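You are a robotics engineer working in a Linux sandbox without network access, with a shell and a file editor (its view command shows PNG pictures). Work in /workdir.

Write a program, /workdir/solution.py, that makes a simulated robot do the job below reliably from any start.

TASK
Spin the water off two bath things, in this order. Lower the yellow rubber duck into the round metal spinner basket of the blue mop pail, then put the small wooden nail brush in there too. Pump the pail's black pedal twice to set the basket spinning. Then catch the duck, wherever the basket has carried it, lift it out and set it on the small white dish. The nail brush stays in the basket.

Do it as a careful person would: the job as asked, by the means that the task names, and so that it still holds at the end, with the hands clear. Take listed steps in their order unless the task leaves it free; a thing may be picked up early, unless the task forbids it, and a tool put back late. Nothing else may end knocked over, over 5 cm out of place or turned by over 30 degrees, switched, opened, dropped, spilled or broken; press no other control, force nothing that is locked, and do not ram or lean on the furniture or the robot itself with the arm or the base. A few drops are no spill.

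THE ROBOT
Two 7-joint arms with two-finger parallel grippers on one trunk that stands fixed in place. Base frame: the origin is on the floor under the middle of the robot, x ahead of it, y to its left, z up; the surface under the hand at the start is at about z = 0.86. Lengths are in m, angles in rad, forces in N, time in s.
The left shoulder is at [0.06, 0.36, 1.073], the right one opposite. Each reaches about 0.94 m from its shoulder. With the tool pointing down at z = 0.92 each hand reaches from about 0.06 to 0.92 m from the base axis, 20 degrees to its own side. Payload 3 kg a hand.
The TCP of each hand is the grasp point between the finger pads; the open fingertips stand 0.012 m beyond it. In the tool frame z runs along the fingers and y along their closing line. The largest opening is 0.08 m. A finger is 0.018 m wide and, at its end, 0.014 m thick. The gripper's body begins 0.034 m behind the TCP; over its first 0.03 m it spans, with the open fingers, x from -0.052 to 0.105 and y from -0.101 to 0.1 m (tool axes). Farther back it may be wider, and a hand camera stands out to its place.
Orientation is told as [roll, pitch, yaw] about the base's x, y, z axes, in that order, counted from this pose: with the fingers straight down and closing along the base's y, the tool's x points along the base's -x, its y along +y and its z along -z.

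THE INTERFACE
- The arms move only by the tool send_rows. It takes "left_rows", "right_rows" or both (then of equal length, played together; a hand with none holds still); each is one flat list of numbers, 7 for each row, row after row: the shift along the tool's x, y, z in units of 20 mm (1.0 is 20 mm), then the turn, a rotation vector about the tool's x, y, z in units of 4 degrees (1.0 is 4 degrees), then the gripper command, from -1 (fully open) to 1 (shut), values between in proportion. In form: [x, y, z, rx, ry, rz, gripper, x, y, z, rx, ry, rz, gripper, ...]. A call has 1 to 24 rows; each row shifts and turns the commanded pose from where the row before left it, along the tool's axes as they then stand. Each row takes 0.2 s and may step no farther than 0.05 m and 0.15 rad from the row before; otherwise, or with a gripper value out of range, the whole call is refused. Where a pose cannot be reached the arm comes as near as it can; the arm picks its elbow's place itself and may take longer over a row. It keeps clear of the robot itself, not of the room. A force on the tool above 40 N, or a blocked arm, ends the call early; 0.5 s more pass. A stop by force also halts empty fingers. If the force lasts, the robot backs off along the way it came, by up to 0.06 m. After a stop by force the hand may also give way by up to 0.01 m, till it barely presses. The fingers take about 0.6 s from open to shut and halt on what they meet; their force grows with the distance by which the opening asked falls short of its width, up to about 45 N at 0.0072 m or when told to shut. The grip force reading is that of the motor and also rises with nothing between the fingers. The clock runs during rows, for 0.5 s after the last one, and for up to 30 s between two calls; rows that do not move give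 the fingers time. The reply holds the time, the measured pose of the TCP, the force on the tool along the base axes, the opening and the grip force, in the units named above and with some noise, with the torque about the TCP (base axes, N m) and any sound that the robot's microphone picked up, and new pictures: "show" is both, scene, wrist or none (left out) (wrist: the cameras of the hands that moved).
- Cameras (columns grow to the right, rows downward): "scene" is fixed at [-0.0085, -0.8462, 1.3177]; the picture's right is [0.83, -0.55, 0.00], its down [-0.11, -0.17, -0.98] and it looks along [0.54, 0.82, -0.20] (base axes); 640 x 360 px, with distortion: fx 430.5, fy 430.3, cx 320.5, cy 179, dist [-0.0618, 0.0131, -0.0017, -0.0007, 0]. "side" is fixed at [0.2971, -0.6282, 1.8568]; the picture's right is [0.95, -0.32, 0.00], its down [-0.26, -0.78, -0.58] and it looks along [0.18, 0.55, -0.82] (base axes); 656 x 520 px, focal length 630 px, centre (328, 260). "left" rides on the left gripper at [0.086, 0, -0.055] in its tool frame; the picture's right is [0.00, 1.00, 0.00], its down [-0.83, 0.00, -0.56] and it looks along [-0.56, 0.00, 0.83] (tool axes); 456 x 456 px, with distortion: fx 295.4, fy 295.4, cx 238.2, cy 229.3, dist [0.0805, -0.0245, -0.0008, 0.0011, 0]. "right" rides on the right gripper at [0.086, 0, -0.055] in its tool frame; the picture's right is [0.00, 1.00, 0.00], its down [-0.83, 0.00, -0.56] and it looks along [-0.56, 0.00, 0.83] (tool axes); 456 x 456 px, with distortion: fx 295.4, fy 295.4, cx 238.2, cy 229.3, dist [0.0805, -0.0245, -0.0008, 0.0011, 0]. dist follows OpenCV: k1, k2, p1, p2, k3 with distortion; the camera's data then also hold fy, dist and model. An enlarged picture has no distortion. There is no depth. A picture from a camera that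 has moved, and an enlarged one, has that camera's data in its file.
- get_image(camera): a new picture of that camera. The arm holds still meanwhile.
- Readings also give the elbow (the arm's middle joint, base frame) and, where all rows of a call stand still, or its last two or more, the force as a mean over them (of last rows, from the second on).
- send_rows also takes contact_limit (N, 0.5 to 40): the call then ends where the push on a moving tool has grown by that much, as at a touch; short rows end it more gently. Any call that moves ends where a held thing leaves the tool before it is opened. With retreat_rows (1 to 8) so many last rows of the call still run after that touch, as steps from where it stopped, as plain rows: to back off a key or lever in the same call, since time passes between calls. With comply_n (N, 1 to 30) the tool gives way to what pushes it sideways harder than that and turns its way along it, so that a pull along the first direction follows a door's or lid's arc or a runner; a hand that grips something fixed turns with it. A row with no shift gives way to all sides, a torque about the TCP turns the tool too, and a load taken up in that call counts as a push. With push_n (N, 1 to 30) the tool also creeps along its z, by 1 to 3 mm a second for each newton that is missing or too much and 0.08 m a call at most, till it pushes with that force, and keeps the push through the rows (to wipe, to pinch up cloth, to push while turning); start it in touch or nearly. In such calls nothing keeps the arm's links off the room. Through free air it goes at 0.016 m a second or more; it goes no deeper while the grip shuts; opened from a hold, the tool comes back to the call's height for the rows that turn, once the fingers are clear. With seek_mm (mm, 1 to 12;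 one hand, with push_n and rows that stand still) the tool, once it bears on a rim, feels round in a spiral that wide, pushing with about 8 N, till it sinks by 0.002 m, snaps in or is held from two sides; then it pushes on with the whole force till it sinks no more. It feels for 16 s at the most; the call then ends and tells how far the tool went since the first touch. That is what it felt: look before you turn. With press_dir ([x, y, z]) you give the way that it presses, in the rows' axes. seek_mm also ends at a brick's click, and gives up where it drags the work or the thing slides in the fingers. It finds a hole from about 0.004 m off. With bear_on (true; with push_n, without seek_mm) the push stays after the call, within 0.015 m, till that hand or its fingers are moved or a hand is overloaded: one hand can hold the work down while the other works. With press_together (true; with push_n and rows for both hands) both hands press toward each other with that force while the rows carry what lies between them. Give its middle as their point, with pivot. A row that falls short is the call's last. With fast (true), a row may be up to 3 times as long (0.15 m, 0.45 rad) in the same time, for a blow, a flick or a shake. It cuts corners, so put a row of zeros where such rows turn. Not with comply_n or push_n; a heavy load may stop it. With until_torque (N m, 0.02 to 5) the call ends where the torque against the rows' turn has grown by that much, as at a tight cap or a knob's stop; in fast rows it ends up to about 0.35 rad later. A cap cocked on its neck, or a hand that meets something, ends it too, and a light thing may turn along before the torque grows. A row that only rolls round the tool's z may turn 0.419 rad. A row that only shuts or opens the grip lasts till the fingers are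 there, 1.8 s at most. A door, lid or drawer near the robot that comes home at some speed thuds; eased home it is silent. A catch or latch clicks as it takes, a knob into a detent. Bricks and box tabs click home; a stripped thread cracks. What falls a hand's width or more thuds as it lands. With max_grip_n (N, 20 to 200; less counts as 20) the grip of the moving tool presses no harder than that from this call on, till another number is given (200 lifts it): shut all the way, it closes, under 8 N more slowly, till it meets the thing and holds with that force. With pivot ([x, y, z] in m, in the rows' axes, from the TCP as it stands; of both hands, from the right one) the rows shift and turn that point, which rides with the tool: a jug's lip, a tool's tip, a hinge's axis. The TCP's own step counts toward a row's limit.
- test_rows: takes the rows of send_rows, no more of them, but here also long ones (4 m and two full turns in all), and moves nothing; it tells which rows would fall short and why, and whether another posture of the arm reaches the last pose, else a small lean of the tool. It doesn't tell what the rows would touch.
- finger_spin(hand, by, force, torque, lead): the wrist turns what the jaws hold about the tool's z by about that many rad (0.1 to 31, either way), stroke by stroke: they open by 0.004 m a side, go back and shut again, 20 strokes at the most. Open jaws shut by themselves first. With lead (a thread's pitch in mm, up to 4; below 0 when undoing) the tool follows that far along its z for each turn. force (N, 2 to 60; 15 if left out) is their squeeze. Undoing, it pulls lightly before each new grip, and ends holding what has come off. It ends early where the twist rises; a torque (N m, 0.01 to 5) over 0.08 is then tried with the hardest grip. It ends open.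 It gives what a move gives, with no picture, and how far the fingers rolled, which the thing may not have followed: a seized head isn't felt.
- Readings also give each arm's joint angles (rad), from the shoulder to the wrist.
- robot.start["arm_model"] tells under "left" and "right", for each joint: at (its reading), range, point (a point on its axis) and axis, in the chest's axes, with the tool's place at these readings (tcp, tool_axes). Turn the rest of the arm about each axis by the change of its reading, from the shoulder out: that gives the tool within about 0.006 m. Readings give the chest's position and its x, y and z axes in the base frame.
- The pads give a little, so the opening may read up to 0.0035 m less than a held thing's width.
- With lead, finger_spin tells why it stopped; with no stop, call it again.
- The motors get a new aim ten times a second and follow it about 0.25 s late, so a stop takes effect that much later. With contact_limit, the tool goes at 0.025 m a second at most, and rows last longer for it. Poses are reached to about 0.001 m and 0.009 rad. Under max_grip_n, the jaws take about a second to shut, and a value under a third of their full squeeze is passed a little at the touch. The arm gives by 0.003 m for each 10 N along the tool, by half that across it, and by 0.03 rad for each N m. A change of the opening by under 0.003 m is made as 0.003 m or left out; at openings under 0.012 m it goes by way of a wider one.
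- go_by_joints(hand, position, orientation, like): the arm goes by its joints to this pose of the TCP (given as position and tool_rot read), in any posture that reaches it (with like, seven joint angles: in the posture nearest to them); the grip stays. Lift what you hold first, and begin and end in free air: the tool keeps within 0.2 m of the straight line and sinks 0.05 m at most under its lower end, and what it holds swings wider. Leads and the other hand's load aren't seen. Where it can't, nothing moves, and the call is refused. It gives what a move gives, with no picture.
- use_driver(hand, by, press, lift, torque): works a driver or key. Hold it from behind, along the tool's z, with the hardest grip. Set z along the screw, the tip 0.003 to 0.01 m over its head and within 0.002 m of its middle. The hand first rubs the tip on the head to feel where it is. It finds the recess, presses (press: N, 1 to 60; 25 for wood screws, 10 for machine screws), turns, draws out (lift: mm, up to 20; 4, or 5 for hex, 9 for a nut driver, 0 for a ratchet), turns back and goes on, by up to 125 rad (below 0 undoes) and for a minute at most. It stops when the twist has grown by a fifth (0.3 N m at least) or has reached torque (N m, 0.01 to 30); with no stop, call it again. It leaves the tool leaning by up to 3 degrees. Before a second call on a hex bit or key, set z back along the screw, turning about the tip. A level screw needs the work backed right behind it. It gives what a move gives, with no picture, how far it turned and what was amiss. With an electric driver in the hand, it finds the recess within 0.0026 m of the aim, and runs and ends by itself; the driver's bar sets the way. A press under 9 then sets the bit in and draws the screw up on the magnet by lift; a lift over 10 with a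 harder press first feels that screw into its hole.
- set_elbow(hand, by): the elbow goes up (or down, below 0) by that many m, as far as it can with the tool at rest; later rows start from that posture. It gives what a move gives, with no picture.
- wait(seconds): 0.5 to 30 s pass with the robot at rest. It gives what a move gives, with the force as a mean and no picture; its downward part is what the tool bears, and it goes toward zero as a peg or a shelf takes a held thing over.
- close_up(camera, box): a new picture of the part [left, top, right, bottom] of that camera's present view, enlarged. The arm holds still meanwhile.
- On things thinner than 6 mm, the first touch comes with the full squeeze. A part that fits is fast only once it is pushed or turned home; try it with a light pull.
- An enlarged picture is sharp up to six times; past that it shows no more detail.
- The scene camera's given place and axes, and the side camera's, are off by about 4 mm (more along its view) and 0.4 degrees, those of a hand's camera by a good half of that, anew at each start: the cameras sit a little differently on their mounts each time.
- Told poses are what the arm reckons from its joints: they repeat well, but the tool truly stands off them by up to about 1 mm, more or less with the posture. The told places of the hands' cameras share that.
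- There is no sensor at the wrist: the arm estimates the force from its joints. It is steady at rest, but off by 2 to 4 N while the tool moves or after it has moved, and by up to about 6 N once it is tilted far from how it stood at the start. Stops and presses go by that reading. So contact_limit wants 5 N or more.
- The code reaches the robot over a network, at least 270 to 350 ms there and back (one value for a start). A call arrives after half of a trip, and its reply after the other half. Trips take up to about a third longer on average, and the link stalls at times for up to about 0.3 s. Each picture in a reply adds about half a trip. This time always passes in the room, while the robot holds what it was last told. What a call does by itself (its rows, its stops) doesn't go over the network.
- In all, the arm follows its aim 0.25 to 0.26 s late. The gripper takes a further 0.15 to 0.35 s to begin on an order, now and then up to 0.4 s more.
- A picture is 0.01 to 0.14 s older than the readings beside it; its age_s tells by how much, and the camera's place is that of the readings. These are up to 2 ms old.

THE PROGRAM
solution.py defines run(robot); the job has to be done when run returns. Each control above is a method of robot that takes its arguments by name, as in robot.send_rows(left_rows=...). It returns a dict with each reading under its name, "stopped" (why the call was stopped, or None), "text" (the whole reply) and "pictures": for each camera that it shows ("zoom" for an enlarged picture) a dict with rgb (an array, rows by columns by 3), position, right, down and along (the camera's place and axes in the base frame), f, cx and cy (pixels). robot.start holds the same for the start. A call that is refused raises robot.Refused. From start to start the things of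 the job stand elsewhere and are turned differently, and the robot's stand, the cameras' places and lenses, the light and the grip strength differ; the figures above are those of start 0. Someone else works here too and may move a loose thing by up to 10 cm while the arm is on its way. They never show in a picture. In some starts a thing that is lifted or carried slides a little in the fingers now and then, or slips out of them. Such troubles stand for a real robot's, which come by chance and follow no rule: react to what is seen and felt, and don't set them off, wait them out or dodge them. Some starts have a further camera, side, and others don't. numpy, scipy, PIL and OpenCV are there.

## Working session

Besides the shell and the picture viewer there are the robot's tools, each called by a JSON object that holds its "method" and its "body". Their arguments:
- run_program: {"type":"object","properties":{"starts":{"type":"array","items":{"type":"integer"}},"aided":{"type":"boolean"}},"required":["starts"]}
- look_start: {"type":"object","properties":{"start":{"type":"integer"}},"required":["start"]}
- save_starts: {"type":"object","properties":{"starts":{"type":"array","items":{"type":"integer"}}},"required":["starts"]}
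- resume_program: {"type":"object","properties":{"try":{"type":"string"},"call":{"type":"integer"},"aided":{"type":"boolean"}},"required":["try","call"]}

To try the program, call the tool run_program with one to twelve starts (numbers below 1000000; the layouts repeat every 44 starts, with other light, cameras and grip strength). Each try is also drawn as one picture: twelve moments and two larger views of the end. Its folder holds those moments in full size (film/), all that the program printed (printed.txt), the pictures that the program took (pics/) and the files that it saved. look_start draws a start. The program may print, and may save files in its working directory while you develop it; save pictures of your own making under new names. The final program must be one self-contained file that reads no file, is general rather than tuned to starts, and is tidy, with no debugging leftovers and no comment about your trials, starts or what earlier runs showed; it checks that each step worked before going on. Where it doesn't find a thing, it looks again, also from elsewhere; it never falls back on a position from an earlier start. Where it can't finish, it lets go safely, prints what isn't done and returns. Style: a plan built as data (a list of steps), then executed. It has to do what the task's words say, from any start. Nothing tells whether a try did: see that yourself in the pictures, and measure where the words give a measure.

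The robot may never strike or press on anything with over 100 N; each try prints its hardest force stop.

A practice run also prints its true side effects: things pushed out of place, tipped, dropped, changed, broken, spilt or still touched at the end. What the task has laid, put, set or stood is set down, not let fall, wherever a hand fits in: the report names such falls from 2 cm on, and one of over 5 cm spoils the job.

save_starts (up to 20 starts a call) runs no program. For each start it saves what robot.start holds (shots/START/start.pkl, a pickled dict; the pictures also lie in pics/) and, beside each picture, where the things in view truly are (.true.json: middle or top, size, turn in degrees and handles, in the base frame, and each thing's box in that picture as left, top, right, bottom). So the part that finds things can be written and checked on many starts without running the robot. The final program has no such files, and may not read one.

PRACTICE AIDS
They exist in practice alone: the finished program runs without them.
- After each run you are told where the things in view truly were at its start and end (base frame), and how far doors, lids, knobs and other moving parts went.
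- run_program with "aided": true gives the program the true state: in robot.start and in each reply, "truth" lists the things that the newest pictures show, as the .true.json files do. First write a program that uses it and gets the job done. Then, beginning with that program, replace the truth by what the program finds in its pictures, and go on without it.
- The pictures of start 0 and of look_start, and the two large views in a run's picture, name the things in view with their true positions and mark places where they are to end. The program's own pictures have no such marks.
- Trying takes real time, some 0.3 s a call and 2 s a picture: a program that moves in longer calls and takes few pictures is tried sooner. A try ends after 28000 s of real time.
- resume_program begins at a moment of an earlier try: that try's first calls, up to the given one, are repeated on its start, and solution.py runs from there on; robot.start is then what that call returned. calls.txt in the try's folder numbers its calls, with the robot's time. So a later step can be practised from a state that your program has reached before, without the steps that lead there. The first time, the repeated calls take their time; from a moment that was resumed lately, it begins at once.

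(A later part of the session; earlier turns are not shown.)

```bash
cd /workdir && cat src/c_views.py src/d_scene.py
```

```text
# ---------------------------------------------------------------------------- pictures

DISC = cv2.getStructuringElement(cv2.MORPH_ELLIPSE, (7, 7))


def grain(rgb):
    """How speckled the picture is at each pixel; the border of a plain surface stays sharp."""
    grey = cv2.GaussianBlur(rgb.mean(axis=2), (0, 0), 0.7) + 15
    speckle = np.log(cv2.morphologyEx(grey, cv2.MORPH_CLOSE, DISC) / cv2.morphologyEx(grey, cv2.MORPH_OPEN, DISC))
    return cv2.medianBlur(speckle, 5)


def mottle(rgb):
    """How much the picture varies in every direction around each pixel; lines and edges don't count."""
    grey = np.log(cv2.GaussianBlur(rgb.mean(axis=2), (0, 0), 0.9) + 30)
    return cv2.blur(np.sqrt(np.maximum(cv2.cornerMinEigenVal(grey, 5), 0)), (3, 3))


def counter_look(rgb):
    """Colour, grain and mottle of the counter, the most mottled of the dull surfaces in view."""
    smooth, mottled = cv2.blur(rgb, (9, 9)), mottle(rgb)
    even = cv2.erode(mottled, DISC, iterations=3)
    dull = (smooth.min(axis=2) >= 0.55 * smooth.max(axis=2)) & (smooth.mean(axis=2) > 30)
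    chosen = dull & (even >= np.percentile(even[dull], 80))
    return np.median(np.dstack([smooth, grain(rgb), mottled])[chosen], axis=0)


def bare_counter(rgb, look):
    """The large patches that look like the counter's top."""
    balanced = (cv2.blur(rgb, (7, 7)) + 2) / look[:3]
    alike = (balanced.min(axis=2) > 0.72 * balanced.max(axis=2)) & (balanced.mean(axis=2) > 0.2)
    mask = cv2.medianBlur((alike & (mottle(rgb) > 0.35 * look[4])).astype(np.uint8), 7)
    mask = cv2.erode(cv2.morphologyEx(mask, cv2.MORPH_OPEN, DISC, iterations=2), DISC)
    _, labels, stats, _ = cv2.connectedComponentsWithStats(mask)
    return mask * (stats[labels, cv2.CC_STAT_AREA] > 1500)


def colour_maps(rgb, look):
    """For each colour of the job, how much each pixel has of it, from 0 to 1."""
    def within(quantity, *limits):
        return np.interp(quantity, limits, [0, 1, 1, 0])

    balanced = (cv2.GaussianBlur(rgb, (0, 0), 0.8) + 2) / look[:3].astype(np.float32)
    hue, saturation, value = cv2.split(cv2.cvtColor(balanced, cv2.COLOR_RGB2HSV))
    speckle = grain(rgb) / look[3]
    brightness = np.sqrt(ramp(value, 0.08, 1.8))
    # Ratios of the channels tell wood from yellow in light and shade alike.
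    red, warm = np.log(balanced[..., 0] / balanced[..., 1]), np.log(balanced[..., 1] / balanced[..., 2])
    tint = np.degrees(np.arctan2(red, warm))
    orange = ramp(red, 0.45, 0.75) * ramp(warm, 0.0, 0.3) * ramp(value, 0.1, 0.3)
    yellow = within(tint, -18, -8, 12, 22) * ramp(warm, 0.35, 1.4)
    wood = within(tint, 10, 18, 38, 50) * ramp(red + warm, 0.15, 0.45) * ramp(red, 0.9, 0.6)
    blue = within(hue, 180, 192, 215, 232) * ramp(saturation, 0.15, 0.5) * ramp(value, 0.02, 0.08)
    return {"yellow": np.maximum(yellow, orange) * brightness, "orange": orange, "wood": wood * brightness,
            "blue": blue, "metal": (1 - blue) * ramp(value, 0.1, 0.4),
            "white": ramp(speckle, 0.52, 0.17) * ramp(value, 0.25, 0.8) * ramp(saturation, 0.35, 0.18),
            "black": ramp(cv2.morphologyEx(value, cv2.MORPH_CLOSE, DISC) ** 0.5, 1.1, 0.45) * (1 - blue),
            "bare": bare_counter(rgb, look)}


class Camera:
    """One camera: how the counter looks to it, and how far it sits off its told place."""

    def __init__(self):
        self.mount = np.eye(4)
        self.looks, self.features, self.matches = [], [], []

    def view(self, picture, opening=None, overview=False):
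        """Makes a view of a picture; an overview of the counter also teaches the camera."""
        rgb = picture["rgb"].astype(np.float32)
        if overview:
            self.looks.append(counter_look(rgb))
        view = View(picture, self, colour_maps(rgb, max(self.looks, key=lambda look: look[4])))
        if opening is not None:
            view.mask_fingers(opening)
            if overview:
                self.match(view, picture["rgb"])
                self.calibrate()
        return view

    def on_counter(self, told, rays, mount):
        poses = told @ mount
        rays = (poses[..., :3, :3] @ rays[..., None])[..., 0]
        return origin(poses) + rays * (COUNTER - origin(poses)[..., 2:]) / np.minimum(rays[:, 2:], -0.2)

    def match(self, view, rgb):
        """Pairs specks of the counter in this view with the same specks in earlier ones."""
        grey, bare = cv2.cvtColor(rgb, cv2.COLOR_RGB2GRAY), (view.maps["bare"] > 0).astype(np.uint8)
        keys, marks = cv2.SIFT_create(contrastThreshold=0.02).detectAndCompute(grey, bare)
        if len(keys) < 20:
            return
        rays = view.rays(np.array([key.pt for key in keys]) - 0.25)
        for told, earlier_rays, earlier_marks in self.features[-6:]:
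            pairs = np.array([(best.queryIdx, best.trainIdx)
                              for best, second in cv2.BFMatcher().knnMatch(marks, earlier_marks, k=2)
                              if best.distance < 0.78 * second.distance], int).reshape(-1, 2)
            here, there = rays[pairs[:, 0]], earlier_rays[pairs[:, 1]]
            close = apart(self.on_counter(view.told, here, self.mount),
                          self.on_counter(told, there, self.mount)) < 0.02
            if close.sum() >= 20:
                self.matches.append((view.told, here[close], told, there[close]))
        self.features.append((view.told, rays, marks))

    def calibrate(self):
        def mount(error):
            return shift(error[:3] * 0.003) @ turn(error[3:] * 0.005)

        def residuals(error):
            guess = mount(error)
            misses = [self.on_counter(*pair[:2], guess) - self.on_counter(*pair[2:], guess) for pair in self.matches]
            return np.r_[np.vstack(misses)[:, :2].ravel() / 0.0005, error]

        if self.matches:
            self.mount = mount(least_squares(residuals, np.zeros(6), loss="soft_l1", bounds=(-3, 3), max_nfev=25).x)


class View:
    """One picture, as colour maps, and the place it was taken from."""

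    def __init__(self, picture, camera, maps):
        self.camera = camera
        self.maps = {name: image.astype(np.float32) for name, image in maps.items()}
        left, _, right = np.linalg.svd(np.c_[picture["right"], picture["down"], picture["along"]])
        self.told = shift(np.asarray(picture["position"]))
        self.told[:3, :3] = left @ right
        self.focus = np.array([picture["f"], picture.get("fy") or picture["f"]])
        self.centre = np.array([picture["cx"], picture["cy"]])
        self.distortion = np.zeros(5) if picture.get("dist") is None else np.asarray(picture["dist"], float)

    @property
    def eye(self):
        return origin(self.told @ self.camera.mount)

    def pixel_size(self, point):
        return length(point - self.eye) / self.focus[0]

    def rays(self, pixels):
        ideal = cv2.undistortPoints(((pixels - self.centre) / self.focus)[:, None], np.eye(3), self.distortion)
        return np.c_[ideal[:, 0], np.ones(len(pixels))]

    def pixels(self, local):
        """Column and row of points given in the camera's frame; far outside if out of view."""
        depth = np.maximum(local[..., 2], 1e-3)
        x, y = local[..., 0] / depth, local[..., 1] / depth
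        k1, k2, p1, p2, k3 = self.distortion
        r2 = x * x + y * y
        gain = np.where(r2 < 1.6, 1 + r2 * (k1 + r2 * (k2 + r2 * k3)), 10)
        return np.stack([x * gain + 2 * p1 * x * y + p2 * (r2 + 2 * x * x),
                         y * gain + 2 * p2 * x * y + p1 * (r2 + 2 * y * y)], axis=-1) * self.focus + self.centre

    def sample(self, colour, points):
        """The colour's map at these points; not a number where the picture doesn't show them."""
        pixels = self.pixels(placed(np.linalg.inv(self.told @ self.camera.mount), points))
        return ndimage.map_coordinates(self.maps[colour], [pixels[..., 1], pixels[..., 0]], order=1, cval=np.nan)

    def mask_fingers(self, opening):
        along = np.array([-np.sin(CAMERA_SLANT), 0, np.cos(CAMERA_SLANT)])
        mask = np.zeros(self.maps["blue"].shape, np.uint8)
        for side in (-1, 1):
            corners = np.array([[x, side * (opening / 2 + y), z] for x in (-0.011, 0.011)
                                for y, z in ((0, 0.013), (0.017, 0.013), (0, -0.034), (0.032, -0.034))])
            pixels = self.pixels((corners - CAMERA_PLACE) @ np.c_[LEFT, np.cross(along, LEFT), along])
            cv2.fillConvexPoly(mask, cv2.convexHull(pixels.astype(np.int32)), 1)
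        mask = cv2.dilate(mask, np.ones((17, 17), np.uint8)) > 0
        for image in self.maps.values():
            image[mask] = np.nan


# ------------------------------------------------------------------------------- scene

class Counter:
    """The counter's front edge, and how high the other things on it stand."""

    CELL = 0.01
    LEVELS = 9      # what stands higher than so many cells counts as high as the pail
    CORNER = np.array([-0.1, -1.15, COUNTER])

    def __init__(self):
        self.cells = self.CORNER + self.CELL * np.moveaxis(np.mgrid[:135, :230, :1], 0, -1)[:, :, 0]
        self.levels = np.full(self.cells.shape[:2], self.LEVELS)
        self.seen = np.zeros(self.levels.shape, bool)
        self.inward, self.edge, self.field = AHEAD, 0.0, None

    def depth(self, points):
        """How far the points lie behind the front edge."""
        return points @ self.inward - self.edge

    def carve(self, view):
        """Nothing stands in the way of a ray that ends on bare counter."""
        self.seen |= np.isfinite(view.sample("bare", self.cells))
        for level in reversed(range(self.LEVELS)):
            clear = view.sample("bare", self.cells + UP * level * self.CELL) > 0.9
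            self.levels[clear & (self.levels > level)] = level
        self.revise()

    def clear(self, centre, radius):
        """Takes a thing of the job out of the map."""
        self.levels[apart(self.cells, centre) < radius] = 0
        self.revise()

    def revise(self):
        """The counter runs along the longest straight border of its bare top."""
        self.field = None
        top = ndimage.binary_opening(self.levels == 0, np.ones((7, 7)))
        border = self.cells[top & ndimage.binary_dilation(self.seen & (self.levels > 0))]
        if len(border):
            inwards = ring(1.0, 0.0, 360)[abs(wrap(around(360))) < 1.2]
            votes = [np.convolve(np.bincount(((border @ inward + 2) / self.CELL).astype(int)), [1, 2, 1]).max()
                     for inward in inwards]
            self.inward = inwards[np.argmax(votes)]
            depths = self.cells[self.seen | top] @ self.inward
            order = np.argsort(depths)
            self.edge = depths[order][np.argmin(np.cumsum(top[self.seen | top][order] - 0.1))]

    def room(self, points):
        """Distance from the points to whatever else stands on the counter."""
        if self.field is None:
            levels = np.where(self.levels < self.LEVELS, self.levels, (PAIL_RIM - COUNTER) / self.CELL)
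            levels[(self.depth(self.cells) < 0.04) | (self.levels < 2)] = 0
            self.field = ndimage.distance_transform_edt(np.arange(36) >= levels[..., None]) * self.CELL
        index = np.moveaxis(points - self.CORNER, -1, 0) / self.CELL
        return ndimage.map_coordinates(self.field, index, order=1, mode="nearest") - self.CELL / 2

    def free_spots(self):
        """Places on bare counter with room for a thing."""
        spots = self.cells[::3, ::3][ndimage.binary_erosion(self.levels < 2, iterations=5)[::3, ::3]]
        return spots[(self.depth(spots) > 0.06) & (self.depth(spots) < 0.25)]

    def lookouts(self, centre):
        """Places along the front of the counter, to both sides of the centre."""
        middle = centre * FLAT + (0.14 - self.depth(centre)) * self.inward + UP * COUNTER
        return middle + np.outer([-0.45, -0.25, 0.0, 0.25, 0.5, 0.7], np.cross(UP, self.inward))


class Scene:
    """Where the things of the job are, and how to find them in views."""

    SLACK_AT_REST = np.array([0.01, 0.01, 1e-4, 1e-3, 1e-3, 0.2])
    SLACK_IN_HAND = np.array([0.006, 0.001, 0.002, 0.03, 0.12, 0.2])

    def __init__(self):
        self.counter = Counter()
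        self.poses = {}

    def note(self, name, pose):
        self.poses[name] = pose
        self.counter.clear(self.spot(name), SHAPES[name].radius + 0.02)

    def spot(self, name):
        return SHAPES[name].centre(self.poses[name])

    def in_pail(self, point):
        return apart(point, self.spot("pail")) < PAIL_MOUTH

    def floor_under(self, shape, point):
        if shape not in (DUCK, BRUSH):
            return COUNTER
        if self.in_pail(point):
            return BASKET_FLOOR
        return DISH_FLOOR if "dish" in self.poses and apart(point, self.spot("dish")) < 0.03 else COUNTER

    def behind_pail(self, eye, points):
        """Which points the pail or its basket hides from the eye."""
        if "pail" not in self.poses:
            return np.zeros((eye - points).shape[:-1], bool)
        centre, rays = self.spot("pail"), eye - points

        def rising_to(height):
            return points + rays * np.clip((height - points[..., 2:]) / np.maximum(rays[..., 2:], 1e-3), 0, 1)

        run = (rising_to(PAIL_RIM) - points) * FLAT
        share = np.clip(dot(centre - points, run) / (dot(run, run) + 1e-9), 0, 1)
        wall = PAIL_FOOT + (PAIL_RADIUS - PAIL_FOOT) * share + 0.003
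        from_outside = apart(points + share[..., None] * run, centre) < wall
        from_inside = (apart(points + run, centre) > PAIL_MOUTH - 0.003) | (
            (points[..., 2] < BASKET_RIM - 0.005) & (apart(rising_to(BASKET_RIM), centre) > BASKET_RADIUS - 0.003))
        return np.where(apart(points, centre) < PAIL_FOOT - 0.01, from_inside, from_outside)

    def outlines(self, shape, pose, views):
        """The unhidden pieces of a shape's outline, as view, colour, points and normals."""
        for view in views:
            eye = view.eye
            for colour, points, normals in shape.outline(pose, eye):
                hidden = self.behind_pail(eye, points) & (shape is not PAIL)
                for name in self.poses.keys() & {"duck", "brush"}:
                    if SHAPES[name] is not shape and apart(self.spot(name), origin(pose)) < 0.15:
                        hidden |= SHAPES[name].hides(self.poses[name], eye, points)
                if not hidden.all():
                    yield view, colour, points[~hidden], normals[~hidden]

    def contrast(self, shape, pose, views, offsets=np.zeros((1, 3)), width=0.002):
        """How much more of its colour lies inside the outline than outside, for each offset."""
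        total, count = np.zeros((2, len(offsets)))
        for view, colour, points, normals in self.outlines(shape, pose, views):
            across = normals * max(width, 2.5 * view.pixel_size(origin(pose)))
            points = points + offsets[:, None]
            drop = view.sample(colour, points - across) - view.sample(colour, points + across)
            total += np.nansum(drop, axis=1)
            count += np.isfinite(drop).sum(axis=1)
        return total / (count + 10)

    def refine(self, shape, pose, views, slack, frame=np.eye(4)):
        """Draws the outline onto the nearest edges; slack limits each shift and turn in the frame's axes."""
        axes, drift = frame[:3, :3], np.zeros(6)
        for reach in (0.008, 0.006, 0.004, 0.003):
            rows, misses = [np.diag(1 / slack)], [-drift / slack]
            steps = np.linspace(-reach, reach, 17)
            for view, colour, points, normals in self.outlines(shape, pose, views):
                pixel = view.pixel_size(origin(pose))
                lines = points[:, None] + normals[:, None] * steps[:, None]
                across = normals[:, None] * max(1.2 * pixel, steps[1] - steps[0])
                drop = view.sample(colour, lines - across) - view.sample(colour, lines + across)
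                seen = np.isfinite(drop).all(axis=1)
                drop, points, normals = np.maximum(drop[seen], 0), points[seen], normals[seen]
                votes = (drop * (1 - 0.5 * (steps / reach) ** 2)) ** 4 + 1e-12
                miss = votes @ steps / votes.sum(axis=1)
                trust = ramp(drop.max(axis=1), 0.05, 0.3) / np.hypot(1, 2.5 * miss / reach) / (0.002 + 2 * pixel)
                rows.append(np.c_[normals @ axes, np.cross(points - origin(pose), normals) @ axes] * trust[:, None])
                misses.append(miss * trust)
            change = np.linalg.lstsq(np.vstack(rows), np.concatenate(misses), rcond=None)[0]
            drift += change
            pose = moved_to(turn(axes @ change[3:]) @ pose, origin(pose) + axes @ change[:3])
        return Fit(self.contrast(shape, pose, views)[0], pose)

    def slide(self, shape, pose, views, first=AHEAD, second=LEFT):
        """The best of the poses that lie a few steps from this one along two directions."""
        steps = np.arange(-5, 6) * shape.step
        offsets = np.c_[tuple(combinations(steps, steps))] @ np.array([first, second])
        scores = self.contrast(shape, pose, views, offsets, shape.step)
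        return Fit(scores.max(), shift(offsets[scores.argmax()]) @ pose)

    def track(self, name, views):
        """Fits a resting thing close to where it was last seen."""
        rough = self.slide(SHAPES[name], self.poses[name], views)
        return self.refine(SHAPES[name], rough.pose, views, self.SLACK_AT_REST)

    def track_in_hand(self, name, tool, view):
        rough = self.slide(SHAPES[name], self.poses[name], [view], axis(tool, 0), 0.3 * axis(tool, 2))
        return self.refine(SHAPES[name], rough.pose, [view], self.SLACK_IN_HAND, tool)

    def leads(self, shape, views, centre, radius, floor):
        """The places around the centre where a patch of the shape's colour has about its size."""
        cell = 0.005
        height, inner, outer = shape.core
        span = np.arange(-radius - shape.radius, radius + shape.radius, cell)
        x, y = np.meshgrid(span, span, indexing="ij")
        points = np.stack([x + centre[0], y + centre[1], np.full(x.shape, floor + height)], axis=-1)
        layers = np.array([view.sample(next(iter(shape.patches)), points) for view in views])
        possible = np.hypot(x, y) < radius
        if shape is not PAIL:
            layers[np.array([self.behind_pail(view.eye, points) for view in views])] = np.nan
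            depth = self.counter.depth(points)
            possible &= (self.in_pail(points) == (floor == BASKET_FLOOR)) & (depth > -0.12) & (depth < 0.4)
        colour = np.nansum(layers, axis=0) / (np.isfinite(layers).sum(axis=0) + 0.3)
        size = int((shape.radius + 0.025) / cell)
        spread = np.hypot(*np.mgrid[-size:size + 1, -size:size + 1]) * cell
        core, margin = (spread >= inner) & (spread <= outer), (spread > shape.radius) & (spread <= size * cell)
        merit = cv2.filter2D(colour, -1, core / core.sum() - 0.8 * margin / margin.sum()) * possible
        peaks = (merit == ndimage.maximum_filter(merit, 11)) & (merit > 0.08)
        return list(points[peaks][np.argsort(-merit[peaks])[:3]])

    def match(self, shape, views, lead):
        """Tries each way for the shape to rest near the lead."""
        trials = []
        for roll, height in shape.rests:
            for yaw in around(shape.yaws):
                pose = shift(UP * (self.floor_under(shape, lead) + height)) @ turn(UP, yaw) @ turn(AHEAD, roll)
                trials.append(self.slide(shape, shift((lead - shape.centre(pose)) * FLAT) @ pose, views))
        trials.sort(key=lambda fit: -fit.score)
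        return best_of(self.refine(shape, fit.pose, views, self.SLACK_AT_REST) for fit in trials[:5])

    def search(self, name, views, centre, radius):
        """The best fit of a thing within the radius of the centre, on the counter or in the basket."""
        shape = SHAPES[name]
        leads = self.leads(shape, views, centre, radius, COUNTER)
        if shape in (DUCK, BRUSH) and apart(centre, self.spot("pail")) < radius + BASKET_RADIUS:
            leads += self.leads(shape, views, self.spot("pail"), BASKET_RADIUS - 0.02, BASKET_FLOOR)
        return best_of(self.match(shape, views, lead) for lead in leads)

    def search_pedal(self, views):
        """The best fit of the pedal, as a pose at the pail's foot that points along it."""
        poses = shift(self.spot("pail")) @ turn(UP, around(120))
        rough = best_of(Fit(self.contrast(PEDAL, pose, views, width=0.006)[0], pose) for pose in poses)
        return self.refine(PEDAL, rough.pose, views, self.SLACK_AT_REST * [0.3, 0.3, 1, 1, 1, 1])
```

```bash
cd /workdir && cat src/e_arm.py src/f_planner.py
```

```text
# -------------------------------------------------------------------------------- arms

FINGER = np.array([[0, 0.007, 0.004, 0.009], [0, 0.009, -0.009, 0.011], [0, 0.013, -0.023, 0.013]])
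PALM = np.vstack([balls([x, -0.093, -0.042], [x, 0.093, -0.042], 0.008, 11) for x in (-0.01, 0.01)])
HAND = np.vstack([PALM,
                  balls([0, -0.081, -0.06], [0, 0.081, -0.06], 0.02, 7),
                  balls([0, -0.072, -0.09], [0, 0.072, -0.09], 0.028, 5),
                  balls([0.05, 0, -0.075], [0.09, 0, -0.065], 0.022, 3),
                  balls([-0.037, -0.012, -0.062], [-0.037, 0.012, -0.062], 0.018, 2),
                  balls([0, 0, -0.135], [0, 0, -0.25], 0.05, 3)])
# Balls along the forearm: distance back from the wrist, offset toward the other arm, radius.
FOREARM = np.array([[0, 0, 0.064], [0, 0.07, 0.066], [0.07, 0.085, 0.055], [0.14, 0.07, 0.06],
                    [0.2, 0.02, 0.08], [0.28, 0, 0.085], [0.36, 0, 0.09]])


class Arm:
    """One arm: what it can reach, the room it takes, and its moves."""

    UPPER, FORE, ELBOW_OFFSET = 0.3266, 0.3928, np.radians(12.1)
    MAX_SPAN, MIN_RADIUS, MAX_TWIST = 0.705, 0.32, 2.62

    def __init__(self, robot, side):
        self.robot, self.side = robot, side
        self.sign = 1 if side == "left" else -1
        start = robot.start
        self.shoulder = start["chest position"] + np.dot(start["arm_model"][side]["point"][1], start["chest axes"])
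        self.camera = Camera()
        self.read(start)
        self.opening = WIDE_OPEN

    def wrist(self, poses):
        """Where the wrist joint is, and the direction from it to the tool's axis."""
        along = axis(poses, 2)
        hub = origin(poses) - 0.207 * along
        outward = unit(hub - self.shoulder - along * dot(hub - self.shoulder, along)[..., None])
        return hub - 0.088 * outward, outward

    def span(self, poses):
        return length(self.wrist(poses)[0] - self.shoulder)

    def twist(self, poses):
        """How far the last joint stands from the middle of its range."""
        outward, facing = self.wrist(poses)[1], -axis(poses, 0)
        angle = np.arctan2(dot(facing, np.cross(outward, axis(poses, 2))), dot(facing, outward))
        return wrap(angle + self.sign * np.pi / 4)

    def strain(self, poses):
        """A cost for awkward poses; infinite for those out of reach."""
        span, twist = self.span(poses), abs(self.twist(poses))
        outward = unit((origin(poses) - self.shoulder) * FLAT)
        lean = axis(poses, 2) * FLAT
        other_lean = lean - outward * np.maximum(dot(lean, outward), 0)[..., None]
        cost = 0.6 * ramp(span, 0.67, self.MAX_SPAN) + 2 * ramp(span, 0.36, 0.25) + 0.05 * twist
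        cost += length(lean) + 2 * dot(other_lean, other_lean)
        swing = self.sign * bearing(outward)
        return cost + only((span > 0.25) & (span < self.MAX_SPAN) & (twist < self.MAX_TWIST) & (length(other_lean) < 0.6)
                           & (apart(origin(poses), self.shoulder) > self.MIN_RADIUS) & (swing > -1.1) & (swing < 1.7))

    def eased(self, poses):
        """The poses, with the fingers swung outward where the arm would else be too short."""
        hinge = np.cross(unit((origin(poses) - self.shoulder) * FLAT), UP)
        for _ in range(3):
            lean = np.clip((self.span(poses) - self.MAX_SPAN) / 0.2, 0, 0.4)
            poses = moved_to(turn(hinge, lean) @ poses, origin(poses))
        return poses

    def bulk(self, poses, openings):
        """Centres and radii of balls that cover the fingers, the hand and the forearm."""
        fingers = [placed(poses, FINGER[:, :3] * [1, side, 1]) + (side * axis(poses, 1) * openings[..., None] / 2)[..., None, :]
                   for side in (-1, 1)]
        wrist = self.wrist(poses)[0][..., None, :]
        span, chord = length(wrist - self.shoulder)[..., None], unit(wrist - self.shoulder)
        bend = np.arccos(np.clip((span ** 2 + self.FORE ** 2 - self.UPPER ** 2) / (2 * span * self.FORE), -1, 1))
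        across = unit(np.cross(chord, UP))
        back = np.cross(across, chord) * np.sin(bend + self.ELBOW_OFFSET) - chord * np.cos(bend + self.ELBOW_OFFSET)
        forearm = wrist + back * FOREARM[:, :1] + self.sign * across * FOREARM[:, 1:2]
        return (np.concatenate(fingers + [placed(poses, HAND[:, :3]), forearm], axis=-2),
                np.r_[FINGER[:, 3], FINGER[:, 3], HAND[:, 3], FOREARM[:, 2]])

    def read(self, reply):
        self.reply = reply
        self.pose = shift(np.array(reply[self.side + "_position"]))
        self.pose[:3, :3] = Rotation.from_euler("xyz", reply[self.side + "_tool_rot"]).as_matrix() @ np.diag([-1, 1, -1])
        self.width = reply[self.side + "_grip_width"]

    @property
    def holding(self):
        return self.opening == 0 and self.width > 0.025 and self.reply[self.side + "_grip_force"] > 6

    def view(self, overview=False):
        """The hand camera's picture from the last reply."""
        picture = self.reply.get("pictures", {}).get(self.side) or self.robot.get_image(camera=self.side)["pictures"][self.side]
        return self.camera.view(picture, self.width, overview)

    def follow(self, poses, speed=0.18, rest=0, **options):
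        """Plays rows through the poses, then rests for some rows; tells whether the tool got there."""
        grip, rows, waypoints = 1 - 2 * self.opening / WIDE_OPEN, [], []
        here = self.pose
        for there in poses:
            spin = Rotation.from_matrix(here[:3, :3].T @ there[:3, :3]).as_rotvec()
            step = origin(there) - origin(here)
            count = int(max(length(step) / (0.2 * speed), length(spin) / 0.14) + 0.999) or 1
            for _ in range(count):
                rows.append([*(step @ here[:3, :3] / count / 0.02), *(spin / count / np.radians(4)), grip])
                here = shift(step / count) @ here @ turn(spin / count)
                waypoints.append(here)
        rows += [[0] * 6 + [grip]] * rest
        waypoints += [here] * rest
        for first in range(0, len(rows), 24):
            last = min(first + 24, len(rows))
            call = {key: value for key, value in options.items() if key != "show" or last == len(rows)}
            call[self.side + "_rows"] = [float(number) for row in rows[first:last] for number in row]
            self.read(self.robot.send_rows(**call))
            if self.reply["stopped"] or length(origin(self.pose) - origin(waypoints[last - 1])) > 0.025:
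                return False
        return True

    def move(self, poses, **options):
        if not self.follow(poses, **options):
            raise Setback(self.reply["stopped"] or f"the {self.side} arm fell short")

    def set_fingers(self, opening, **options):
        self.opening = opening
        self.move([], rest=7 if opening == 0 else 5, **options)

    def route(self, goal):
        """Poses from here to the goal that keep the last joint within its range."""
        def split(pose):
            hinge = np.cross(axis(pose, 2), UP)
            lean = unit(hinge) * np.arccos(np.clip(-pose[2, 2], -1, 1))
            heading = bearing(-axis(turn(-lean) @ pose, 0))
            twist = wrap(heading - bearing(origin(pose) - self.shoulder) + self.sign * np.pi / 4)
            return np.r_[origin(pose), lean, twist - self.sign * np.pi / 4]

        start, end = split(self.pose), split(goal)
        count = int(max(length((end - start)[:3]) / 0.03, length((end - start)[3:]) / 0.12)) + 1
        mix = np.linspace(start, end, count + 1)[1:]
        spokes = (mix[:, :3] - self.shoulder) * FLAT
        positions = mix[:, :3] + unit(spokes) * np.maximum(self.MIN_RADIUS - length(spokes), 0)[:, None]
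        return self.eased(shift(positions) @ turn(mix[:, 3:6]) @ tool_pose(bearing(spokes) + mix[:, 6]))

    def travel(self, goal, **options):
        self.move(self.route(self.eased(goal)), rest=2, **options)

    def park(self):
        outward = self.sign * np.pi / 4
        goal = moved_to(tool_pose(outward), (self.shoulder + 0.36 * axis(turn(UP, outward), 0)) * FLAT + UP * (TRAVEL_HEIGHT + 0.06))
        if length(origin(goal) - origin(self.pose)) > 0.01:
            self.travel(goal)


# ---------------------------------------------------------------------------- planning

HEADINGS = around(24)
PITCHES = np.arange(-4, 9) * 0.15


@dataclass
class Choice:
    """A pose for a hand, with its cost; thing is where the thing in that hand then is."""
    cost: float = np.inf
    arm: Arm = None
    tool: np.ndarray = None
    opening: float = WIDE_OPEN
    thing: np.ndarray = None

    @property
    def held(self):
        return np.linalg.inv(self.tool) @ self.thing


def cheapest(costs, extra, bound=np.inf):
    """Index and sum of the least cost plus extra cost under the bound; extra is asked only as needed."""
    order, best = np.argsort(costs), None
    for first in range(0, len(order), 400):
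        batch = order[first:first + 400]
        batch = batch[costs[batch] < bound]
        if not len(batch):
            break
        totals = costs[batch] + extra(batch, bound - costs[batch])
        if totals.min() < bound:
            best, bound = batch[totals.argmin()], totals.min()
    return best, bound


def duck_grips(pose):
    """Tool poses, openings, costs and the duck's poses once gripped: by its head or, lying, by its body."""
    heading, pitch, depth = combinations(bearing(axis(pose, 0)) + HEADINGS, PITCHES, [0.004, 0.007])
    tools = tool_pose(heading, pitch)
    head, body = placed(pose, np.array([DUCK_HEAD, [-0.014, 0, 0.021]]))
    closing, approach = axis(tools, 1) @ pose[:3, :3], axis(tools, 2) @ pose[:3, :3]
    by_head = only((abs(closing[:, 2]) < 0.2) & (approach[:, 2] < -0.8)) + 0.5 * closing[:, 0] ** 4
    by_body = only((abs(closing[:, 2]) > 0.95) & (abs(pitch) < 0.35)) + 1.0
    grips = np.r_[moved_to(tools, head - axis(tools, 2) * depth[:, None]),
                  moved_to(tools, body + UP * (0.017 + depth[:, None]))]
    costs = np.r_[by_head, by_body] + np.tile(150 * (depth - 0.004), 2)
    return grips, np.full(len(grips), 0.072), costs, np.broadcast_to(pose, grips.shape)


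def brush_grips(pose):
    """The same for the brush: across its top; jaws that come askew turn it most of the way."""
    yaw = bearing(axis(pose, 0))
    heading, pitch, along = combinations(yaw + HEADINGS, PITCHES[abs(PITCHES) < 0.5],
                                         [-0.032, -0.025, -0.013, 0, 0.013, 0.025, 0.032])
    skew = wrap(2 * (heading - yaw)) / 2
    points = origin(pose) + np.outer(along, axis(pose, 0)) + 0.016 * UP
    openings = np.minimum((0.036 + 0.018 * abs(np.sin(skew))) / np.cos(np.minimum(abs(skew), 1)) + 0.022, WIDE_OPEN)
    swing = turn(UP, skew - np.clip(0.4 * skew, -0.27, 0.27))
    costs = only(abs(skew) < 0.8) + 1.5 * abs(skew) + 0.5 * ramp(abs(along), 0.025, 0.032)
    return moved_to(tool_pose(heading, pitch), points), openings, costs, shift(points) @ swing @ shift(-points) @ pose


GRIPS = {"duck": duck_grips, "brush": brush_grips}
FLOORS = {"pail": BASKET_FLOOR, "dish": DISH_FLOOR}


def hanging(shape, held, floor):
    """For each pitch of the hand: how low it can take a held thing, and a cost for letting go there."""
    hands = tool_pose(0 * PITCHES, PITCHES)
    things = hands @ held
    rolls, heights = np.array(shape.rests).T
    tilts = np.arccos(np.clip(things[:, 2, 1:3] @ [np.sin(rolls), np.cos(rolls)], -1, 1))
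    rest, tilt = tilts.argmin(axis=1), tilts.min(axis=1)
    levels = floor - placed(things, shape.hull)[..., 2].min(axis=1)
    if floor == BASKET_FLOOR:
        levels = np.maximum(levels, BASKET_RIM + 0.003 - (placed(hands, PALM[:, :3])[..., 2] - PALM[:, 3]).min(axis=1))
    fall = levels + shape.centre(things)[:, 2] - floor - (heights + shape.middle[2] * np.cos(rolls))[rest]
    costs = only((tilt < shape.tilt) & (fall < 0.04)) + 40 * fall + 5 * ramp(fall, 0.016, 0.04)
    if shape is DUCK:
        costs += 3 * tilt + (rest > 0) * (20 if floor == DISH_FLOOR else 2)
    return levels, costs


def pedal_tools(pedal, tools, angle):
    """The tool poses that put the shut fingertips on the pedal's tread when it is down by the angle."""
    tread = pedal @ shift(PEDAL_PIVOT) @ turn(LEFT, angle - PEDAL_SLOPE) @ shift(np.array([0.088, 0, 0.007]))
    return moved_to(tools, origin(tread) - 0.012 * axis(tools, 2))


class Planner:
    """Chooses poses for the hands."""

    def __init__(self, scene, arms):
        self.scene, self.arms = scene, arms
        self.mishaps = []   # tool poses that were aimed for when the hand met something

    def above(self, poses, height):
        """The poses raised along their way of approach, which slants away from the pail's wall."""
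        spokes = (origin(poses) - self.scene.spot("pail")) * FLAT
        slant = np.interp(length(spokes), [0.05, 0.11, 0.14, 0.3, 0.4], [-2.5, -1, 0.7, 0.3, 0])
        return shift((UP + spokes * slant[..., None]) * np.asarray(height)[..., None]) @ poses

    def overhead(self, pose):
        return self.above(pose, TRAVEL_HEIGHT - origin(pose)[2])

    def tightness(self, centres, radii, name):
        """A cost for balls that come close to anything but the named thing; infinite where they touch."""
        def cost(gaps, least, ample):
            gap = (gaps - radii).min(axis=1)
            return only(gap > least) + (np.maximum(ample - gap, 0) / ample) ** 2

        spoke, height = apart(centres, self.scene.spot("pail")), centres[..., 2]
        share = ramp(height, COUNTER, PAIL_RIM - 0.0035)
        wall = np.hypot(spoke - np.interp(share, [0, 1], [PAIL_FOOT, PAIL_RADIUS]) + 0.0035,
                        np.maximum(height - PAIL_RIM + 0.0035, 0)) - 0.0035
        inside, over = BASKET_RADIUS - spoke, height - BASKET_RIM
        basket = np.where(spoke < PAIL_FOOT, np.hypot(np.maximum(inside, 0), np.maximum(over, 0)), 1.0)
        total = 3 * cost(wall, 0.002, 0.02) + cost(basket, 0.001, 0.008) + 3 * cost(self.scene.counter.room(centres), 0.004, 0.03)
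        for other in self.scene.poses.keys() - {"pail", "dish", name}:
            body = SHAPES[other].body
            gaps = cdist(placed(self.scene.poses[other], body[:, :3]), centres.reshape(-1, 3)) - body[:, 3:]
            total += 2 * cost(gaps.min(axis=0).reshape(height.shape), -0.005, 0.015)
        return total

    def crowding(self, arm, tools, openings, name=None, held=None, limits=np.inf):
        """The tightness for the arm and its load on the way down to these poses, up to the limits."""
        costs, openings = np.zeros(len(tools)), np.broadcast_to(openings, len(tools))
        for height in (0, 0.02, 0.05, 0.09, 0.15):
            some = costs < limits
            if not some.any():
                break
            poses = arm.eased(self.above(tools[some], height))
            centres, radii = arm.bulk(poses, openings[some])
            lowest = (centres[..., 2] - radii).min(axis=1) - COUNTER
            total = self.tightness(centres, radii, name) + only(lowest > 0.008) + ramp(lowest, 0.02, 0)
            if held is not None:
                body = SHAPES[name].body
                total += self.tightness(placed(poses @ held, body[:, :3]), body[:, 3], name)
            costs[some] = np.maximum(costs[some], total)
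        for pose in self.mishaps:
            costs += 3 * ramp(length(origin(tools) - origin(pose)), 0.06, 0.02) * ramp(dot(axis(tools, 0), axis(pose, 0)), 0.6, 1)
        return costs

    def outlook(self, target, arms, earlier):
        """From where to look at the target: steeply, unhindered, and otherwise than the earlier poses."""
        heading, slant = combinations(HEADINGS, [0.12, 0.27, 0.42, 0.6, 0.8])
        tools = tool_pose(heading, CAMERA_SLANT - 0.2 - slant)
        eyes = placed(tools, CAMERA_PLACE[None])[:, 0]
        back = np.tan(slant) * (TRAVEL_HEIGHT + eyes[:, 2] - target[2])
        tools = moved_to(tools, (target - eyes - back[:, None] * axis(turn(UP, heading), 0)) * FLAT + UP * TRAVEL_HEIGHT)
        eyes += origin(tools)
        depth = self.scene.counter.depth
        costs = 1.5 * abs(slant - 0.27) + only((depth(origin(tools) - 0.25 * axis(tools, 2)) < 0.29) & (depth(eyes) < 0.4))
        costs += 3 * self.scene.behind_pail(eyes[:, None], target + ring(0.06, 0.0, 12)).mean(axis=1)
        for pose in earlier:
            costs += ramp(abs(wrap(heading - bearing(-axis(pose, 0)))), 1.6, 0)
        choices = []
        for rank, arm in enumerate(arms):
            totals = costs + 0.2 * arm.strain(tools) + 0.12 * abs(arm.twist(tools) - arm.twist(arm.pose)) + 0.6 * rank
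            choices.append(Choice(totals.min(), arm, tools[totals.argmin()]))
        return min(choices, key=lambda choice: choice.cost)

    def spots(self, name, onward):
        """Where a thing can be stood on the counter for the onward arm, and a cost for each place."""
        spots = self.scene.counter.free_spots()
        for other in self.scene.poses.keys() - {name}:
            spots = spots[apart(spots, self.scene.spot(other)) > SHAPES[other].radius + 0.06]
        costs = (3 * ramp(apart(spots, onward.shoulder), 0.7, 0.9) + 2 * ramp(apart(spots, self.scene.spot("pail")), 0.29, 0.19)
                 + 2 * ramp(apart(spots, self.scene.spot("pedal")), 0.2, 0.12)
                 + ramp(self.scene.counter.depth(spots), 0.1, 0.05) + ramp(self.scene.counter.room(spots + 0.1 * UP), 0.15, 0.05))
        return spots[costs < 4], costs[costs < 4]

    def nearest_arm(self, place):
        return min(self.arms, key=lambda arm: apart(arm.shoulder, self.scene.spot(place)))

    def setting(self, arm, name, held, opening, place, aside=False, bound=np.inf):
        """How the arm best sets what it holds in its place or, with aside, on the counter on the way there."""
        shape, goal = SHAPES[name], self.scene.spot(place)
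        floor = COUNTER if aside else FLOORS[place]
        levels, pitch_costs = hanging(shape, held, floor)
        if aside:
            spots, spot_costs = self.spots(name, self.nearest_arm(place))
        elif place == "pail":
            along, across = combinations(np.arange(-4, 8) * 0.0085, np.arange(-2, 3) * 0.011)
            spots, spot_costs = np.c_[along, across, 0 * along], 0 * along
        else:
            spots, spot_costs = goal[None], np.zeros(1)
        heading, pitch, spot = combinations(HEADINGS, np.flatnonzero(pitch_costs < bound), np.arange(len(spots)))
        if not len(heading):
            return Choice()
        tools = shift(np.outer(levels[pitch], UP)) @ tool_pose(heading, PITCHES[pitch])
        if floor == BASKET_FLOOR:
            tools = shift(goal * FLAT + placed(turn(UP, heading), spots[spot][:, None])[:, 0]) @ tools
        else:
            tools = shift((spots[spot] - shape.centre(tools @ held)) * FLAT) @ tools
        things = tools @ held
        centres = shape.centre(things)
        costs = pitch_costs[pitch] + spot_costs[spot] + arm.strain(tools)
        if floor == BASKET_FLOOR and shape is DUCK:
            # Tail to the wall: the spin then leaves its head near the middle, and the brush has room.
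            costs += 110 * abs(apart(centres, goal) - 0.049) + 1.5 * (1 - dot(axis(things, 0), unit((goal - centres) * FLAT)))
        elif aside and shape is BRUSH:
            costs += 1 - abs(dot(axis(things, 0), unit((centres - self.nearest_arm(place).shoulder) * FLAT)))
        best, cost = cheapest(costs, lambda some, limits: self.crowding(arm, tools[some], opening, name, held, limits), bound)
        return Choice() if best is None else Choice(cost, arm, tools[best], opening, things[best])

    def grips(self, name):
        """All safe grips on a thing as it lies."""
        shape = SHAPES[name]
        tools, openings, costs, things = GRIPS[name](self.scene.poses[name])
        if not self.scene.in_pail(self.scene.spot(name)):
            swung = apart(placed(things, shape.body[:, :3]), self.scene.spot("pail")) - shape.body[:, 3]
            costs = costs + 2 * ramp(swung.min(axis=1), PAIL_FOOT + 0.006, PAIL_FOOT - 0.01)
        for arm in self.arms:
            totals = costs + arm.strain(tools)
            totals += self.crowding(arm, tools, openings, name, limits=np.where(totals < np.inf, np.inf, 0))
            for index in np.flatnonzero(totals < np.inf):
                yield Choice(totals[index], arm, tools[index], openings[index], things[index])

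    def transfer(self, name, place, aside=False, bound=np.inf):
        """The grip and the setting that together cost least, and that cost."""
        floor = COUNTER if aside else FLOORS[place]
        ranked = [(grip.cost + hanging(SHAPES[name], grip.held, floor)[1].min(), grip) for grip in self.grips(name)]
        best, tried, budget = (bound, None, None), set(), 60
        for least, grip in sorted(ranked, key=lambda entry: entry[0]):
            if least + 0.5 >= best[0] or budget <= 0:
                break
            hold = (grip.arm.side, *np.round(grip.held, 3).flat)
            if hold not in tried:
                tried.add(hold)
                setting = self.setting(grip.arm, name, grip.held, 0.054, place, aside, best[0] - grip.cost - 0.1)
                if setting.arm:
                    best = (grip.cost + setting.cost, grip, setting)
                budget -= 2 if best[1] else 0.2
        return best

    def next_move(self, name, place):
        """A grip for taking the thing to its place, and whether it first goes aside onto the counter."""
        direct, grip, _ = self.transfer(name, place)
        if direct > 3:
            first, side_grip, setting = self.transfer(name, place, aside=True, bound=direct - 2)
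            if side_grip:
                before = self.scene.poses[name]
                self.scene.poses[name] = setting.thing
                onward = self.transfer(name, place, bound=direct - first - 1)[1]
                self.scene.poses[name] = before
                if onward or not grip:
                    return side_grip, True
        if not grip:
            raise Setback(f"no safe grip on the {name} was found")
        return grip, False

    def pedal_press(self):
        """The arm and the hand's turn for pressing the pedal, with the fingertips on its tread."""
        pedal = self.scene.poses["pedal"]
        heading, pitch = combinations(bearing(-axis(pedal, 0)) + np.linspace(-0.6, 0.6, 5), [-0.45, -0.3, -0.15])
        top, bottom = (pedal_tools(pedal, tool_pose(heading, pitch), angle) for angle in (0.0, PEDAL_TRAVEL))
        choices = []
        for arm in self.arms:
            costs = arm.strain(top) + arm.strain(bottom) + self.crowding(arm, top, 0.0, "pedal") + self.crowding(arm, bottom, 0.0, "pedal")
            costs += 4 * abs(pitch + 0.3) + dot(axis(top, 1), axis(pedal, 0)) ** 2
            choices.append(Choice(costs.min(), arm, top[costs.argmin()], 0.0))
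        best = min(choices, key=lambda choice: choice.cost)
        if best.cost == np.inf:
            raise Setback("no safe way to the pedal was found")
        return best
```

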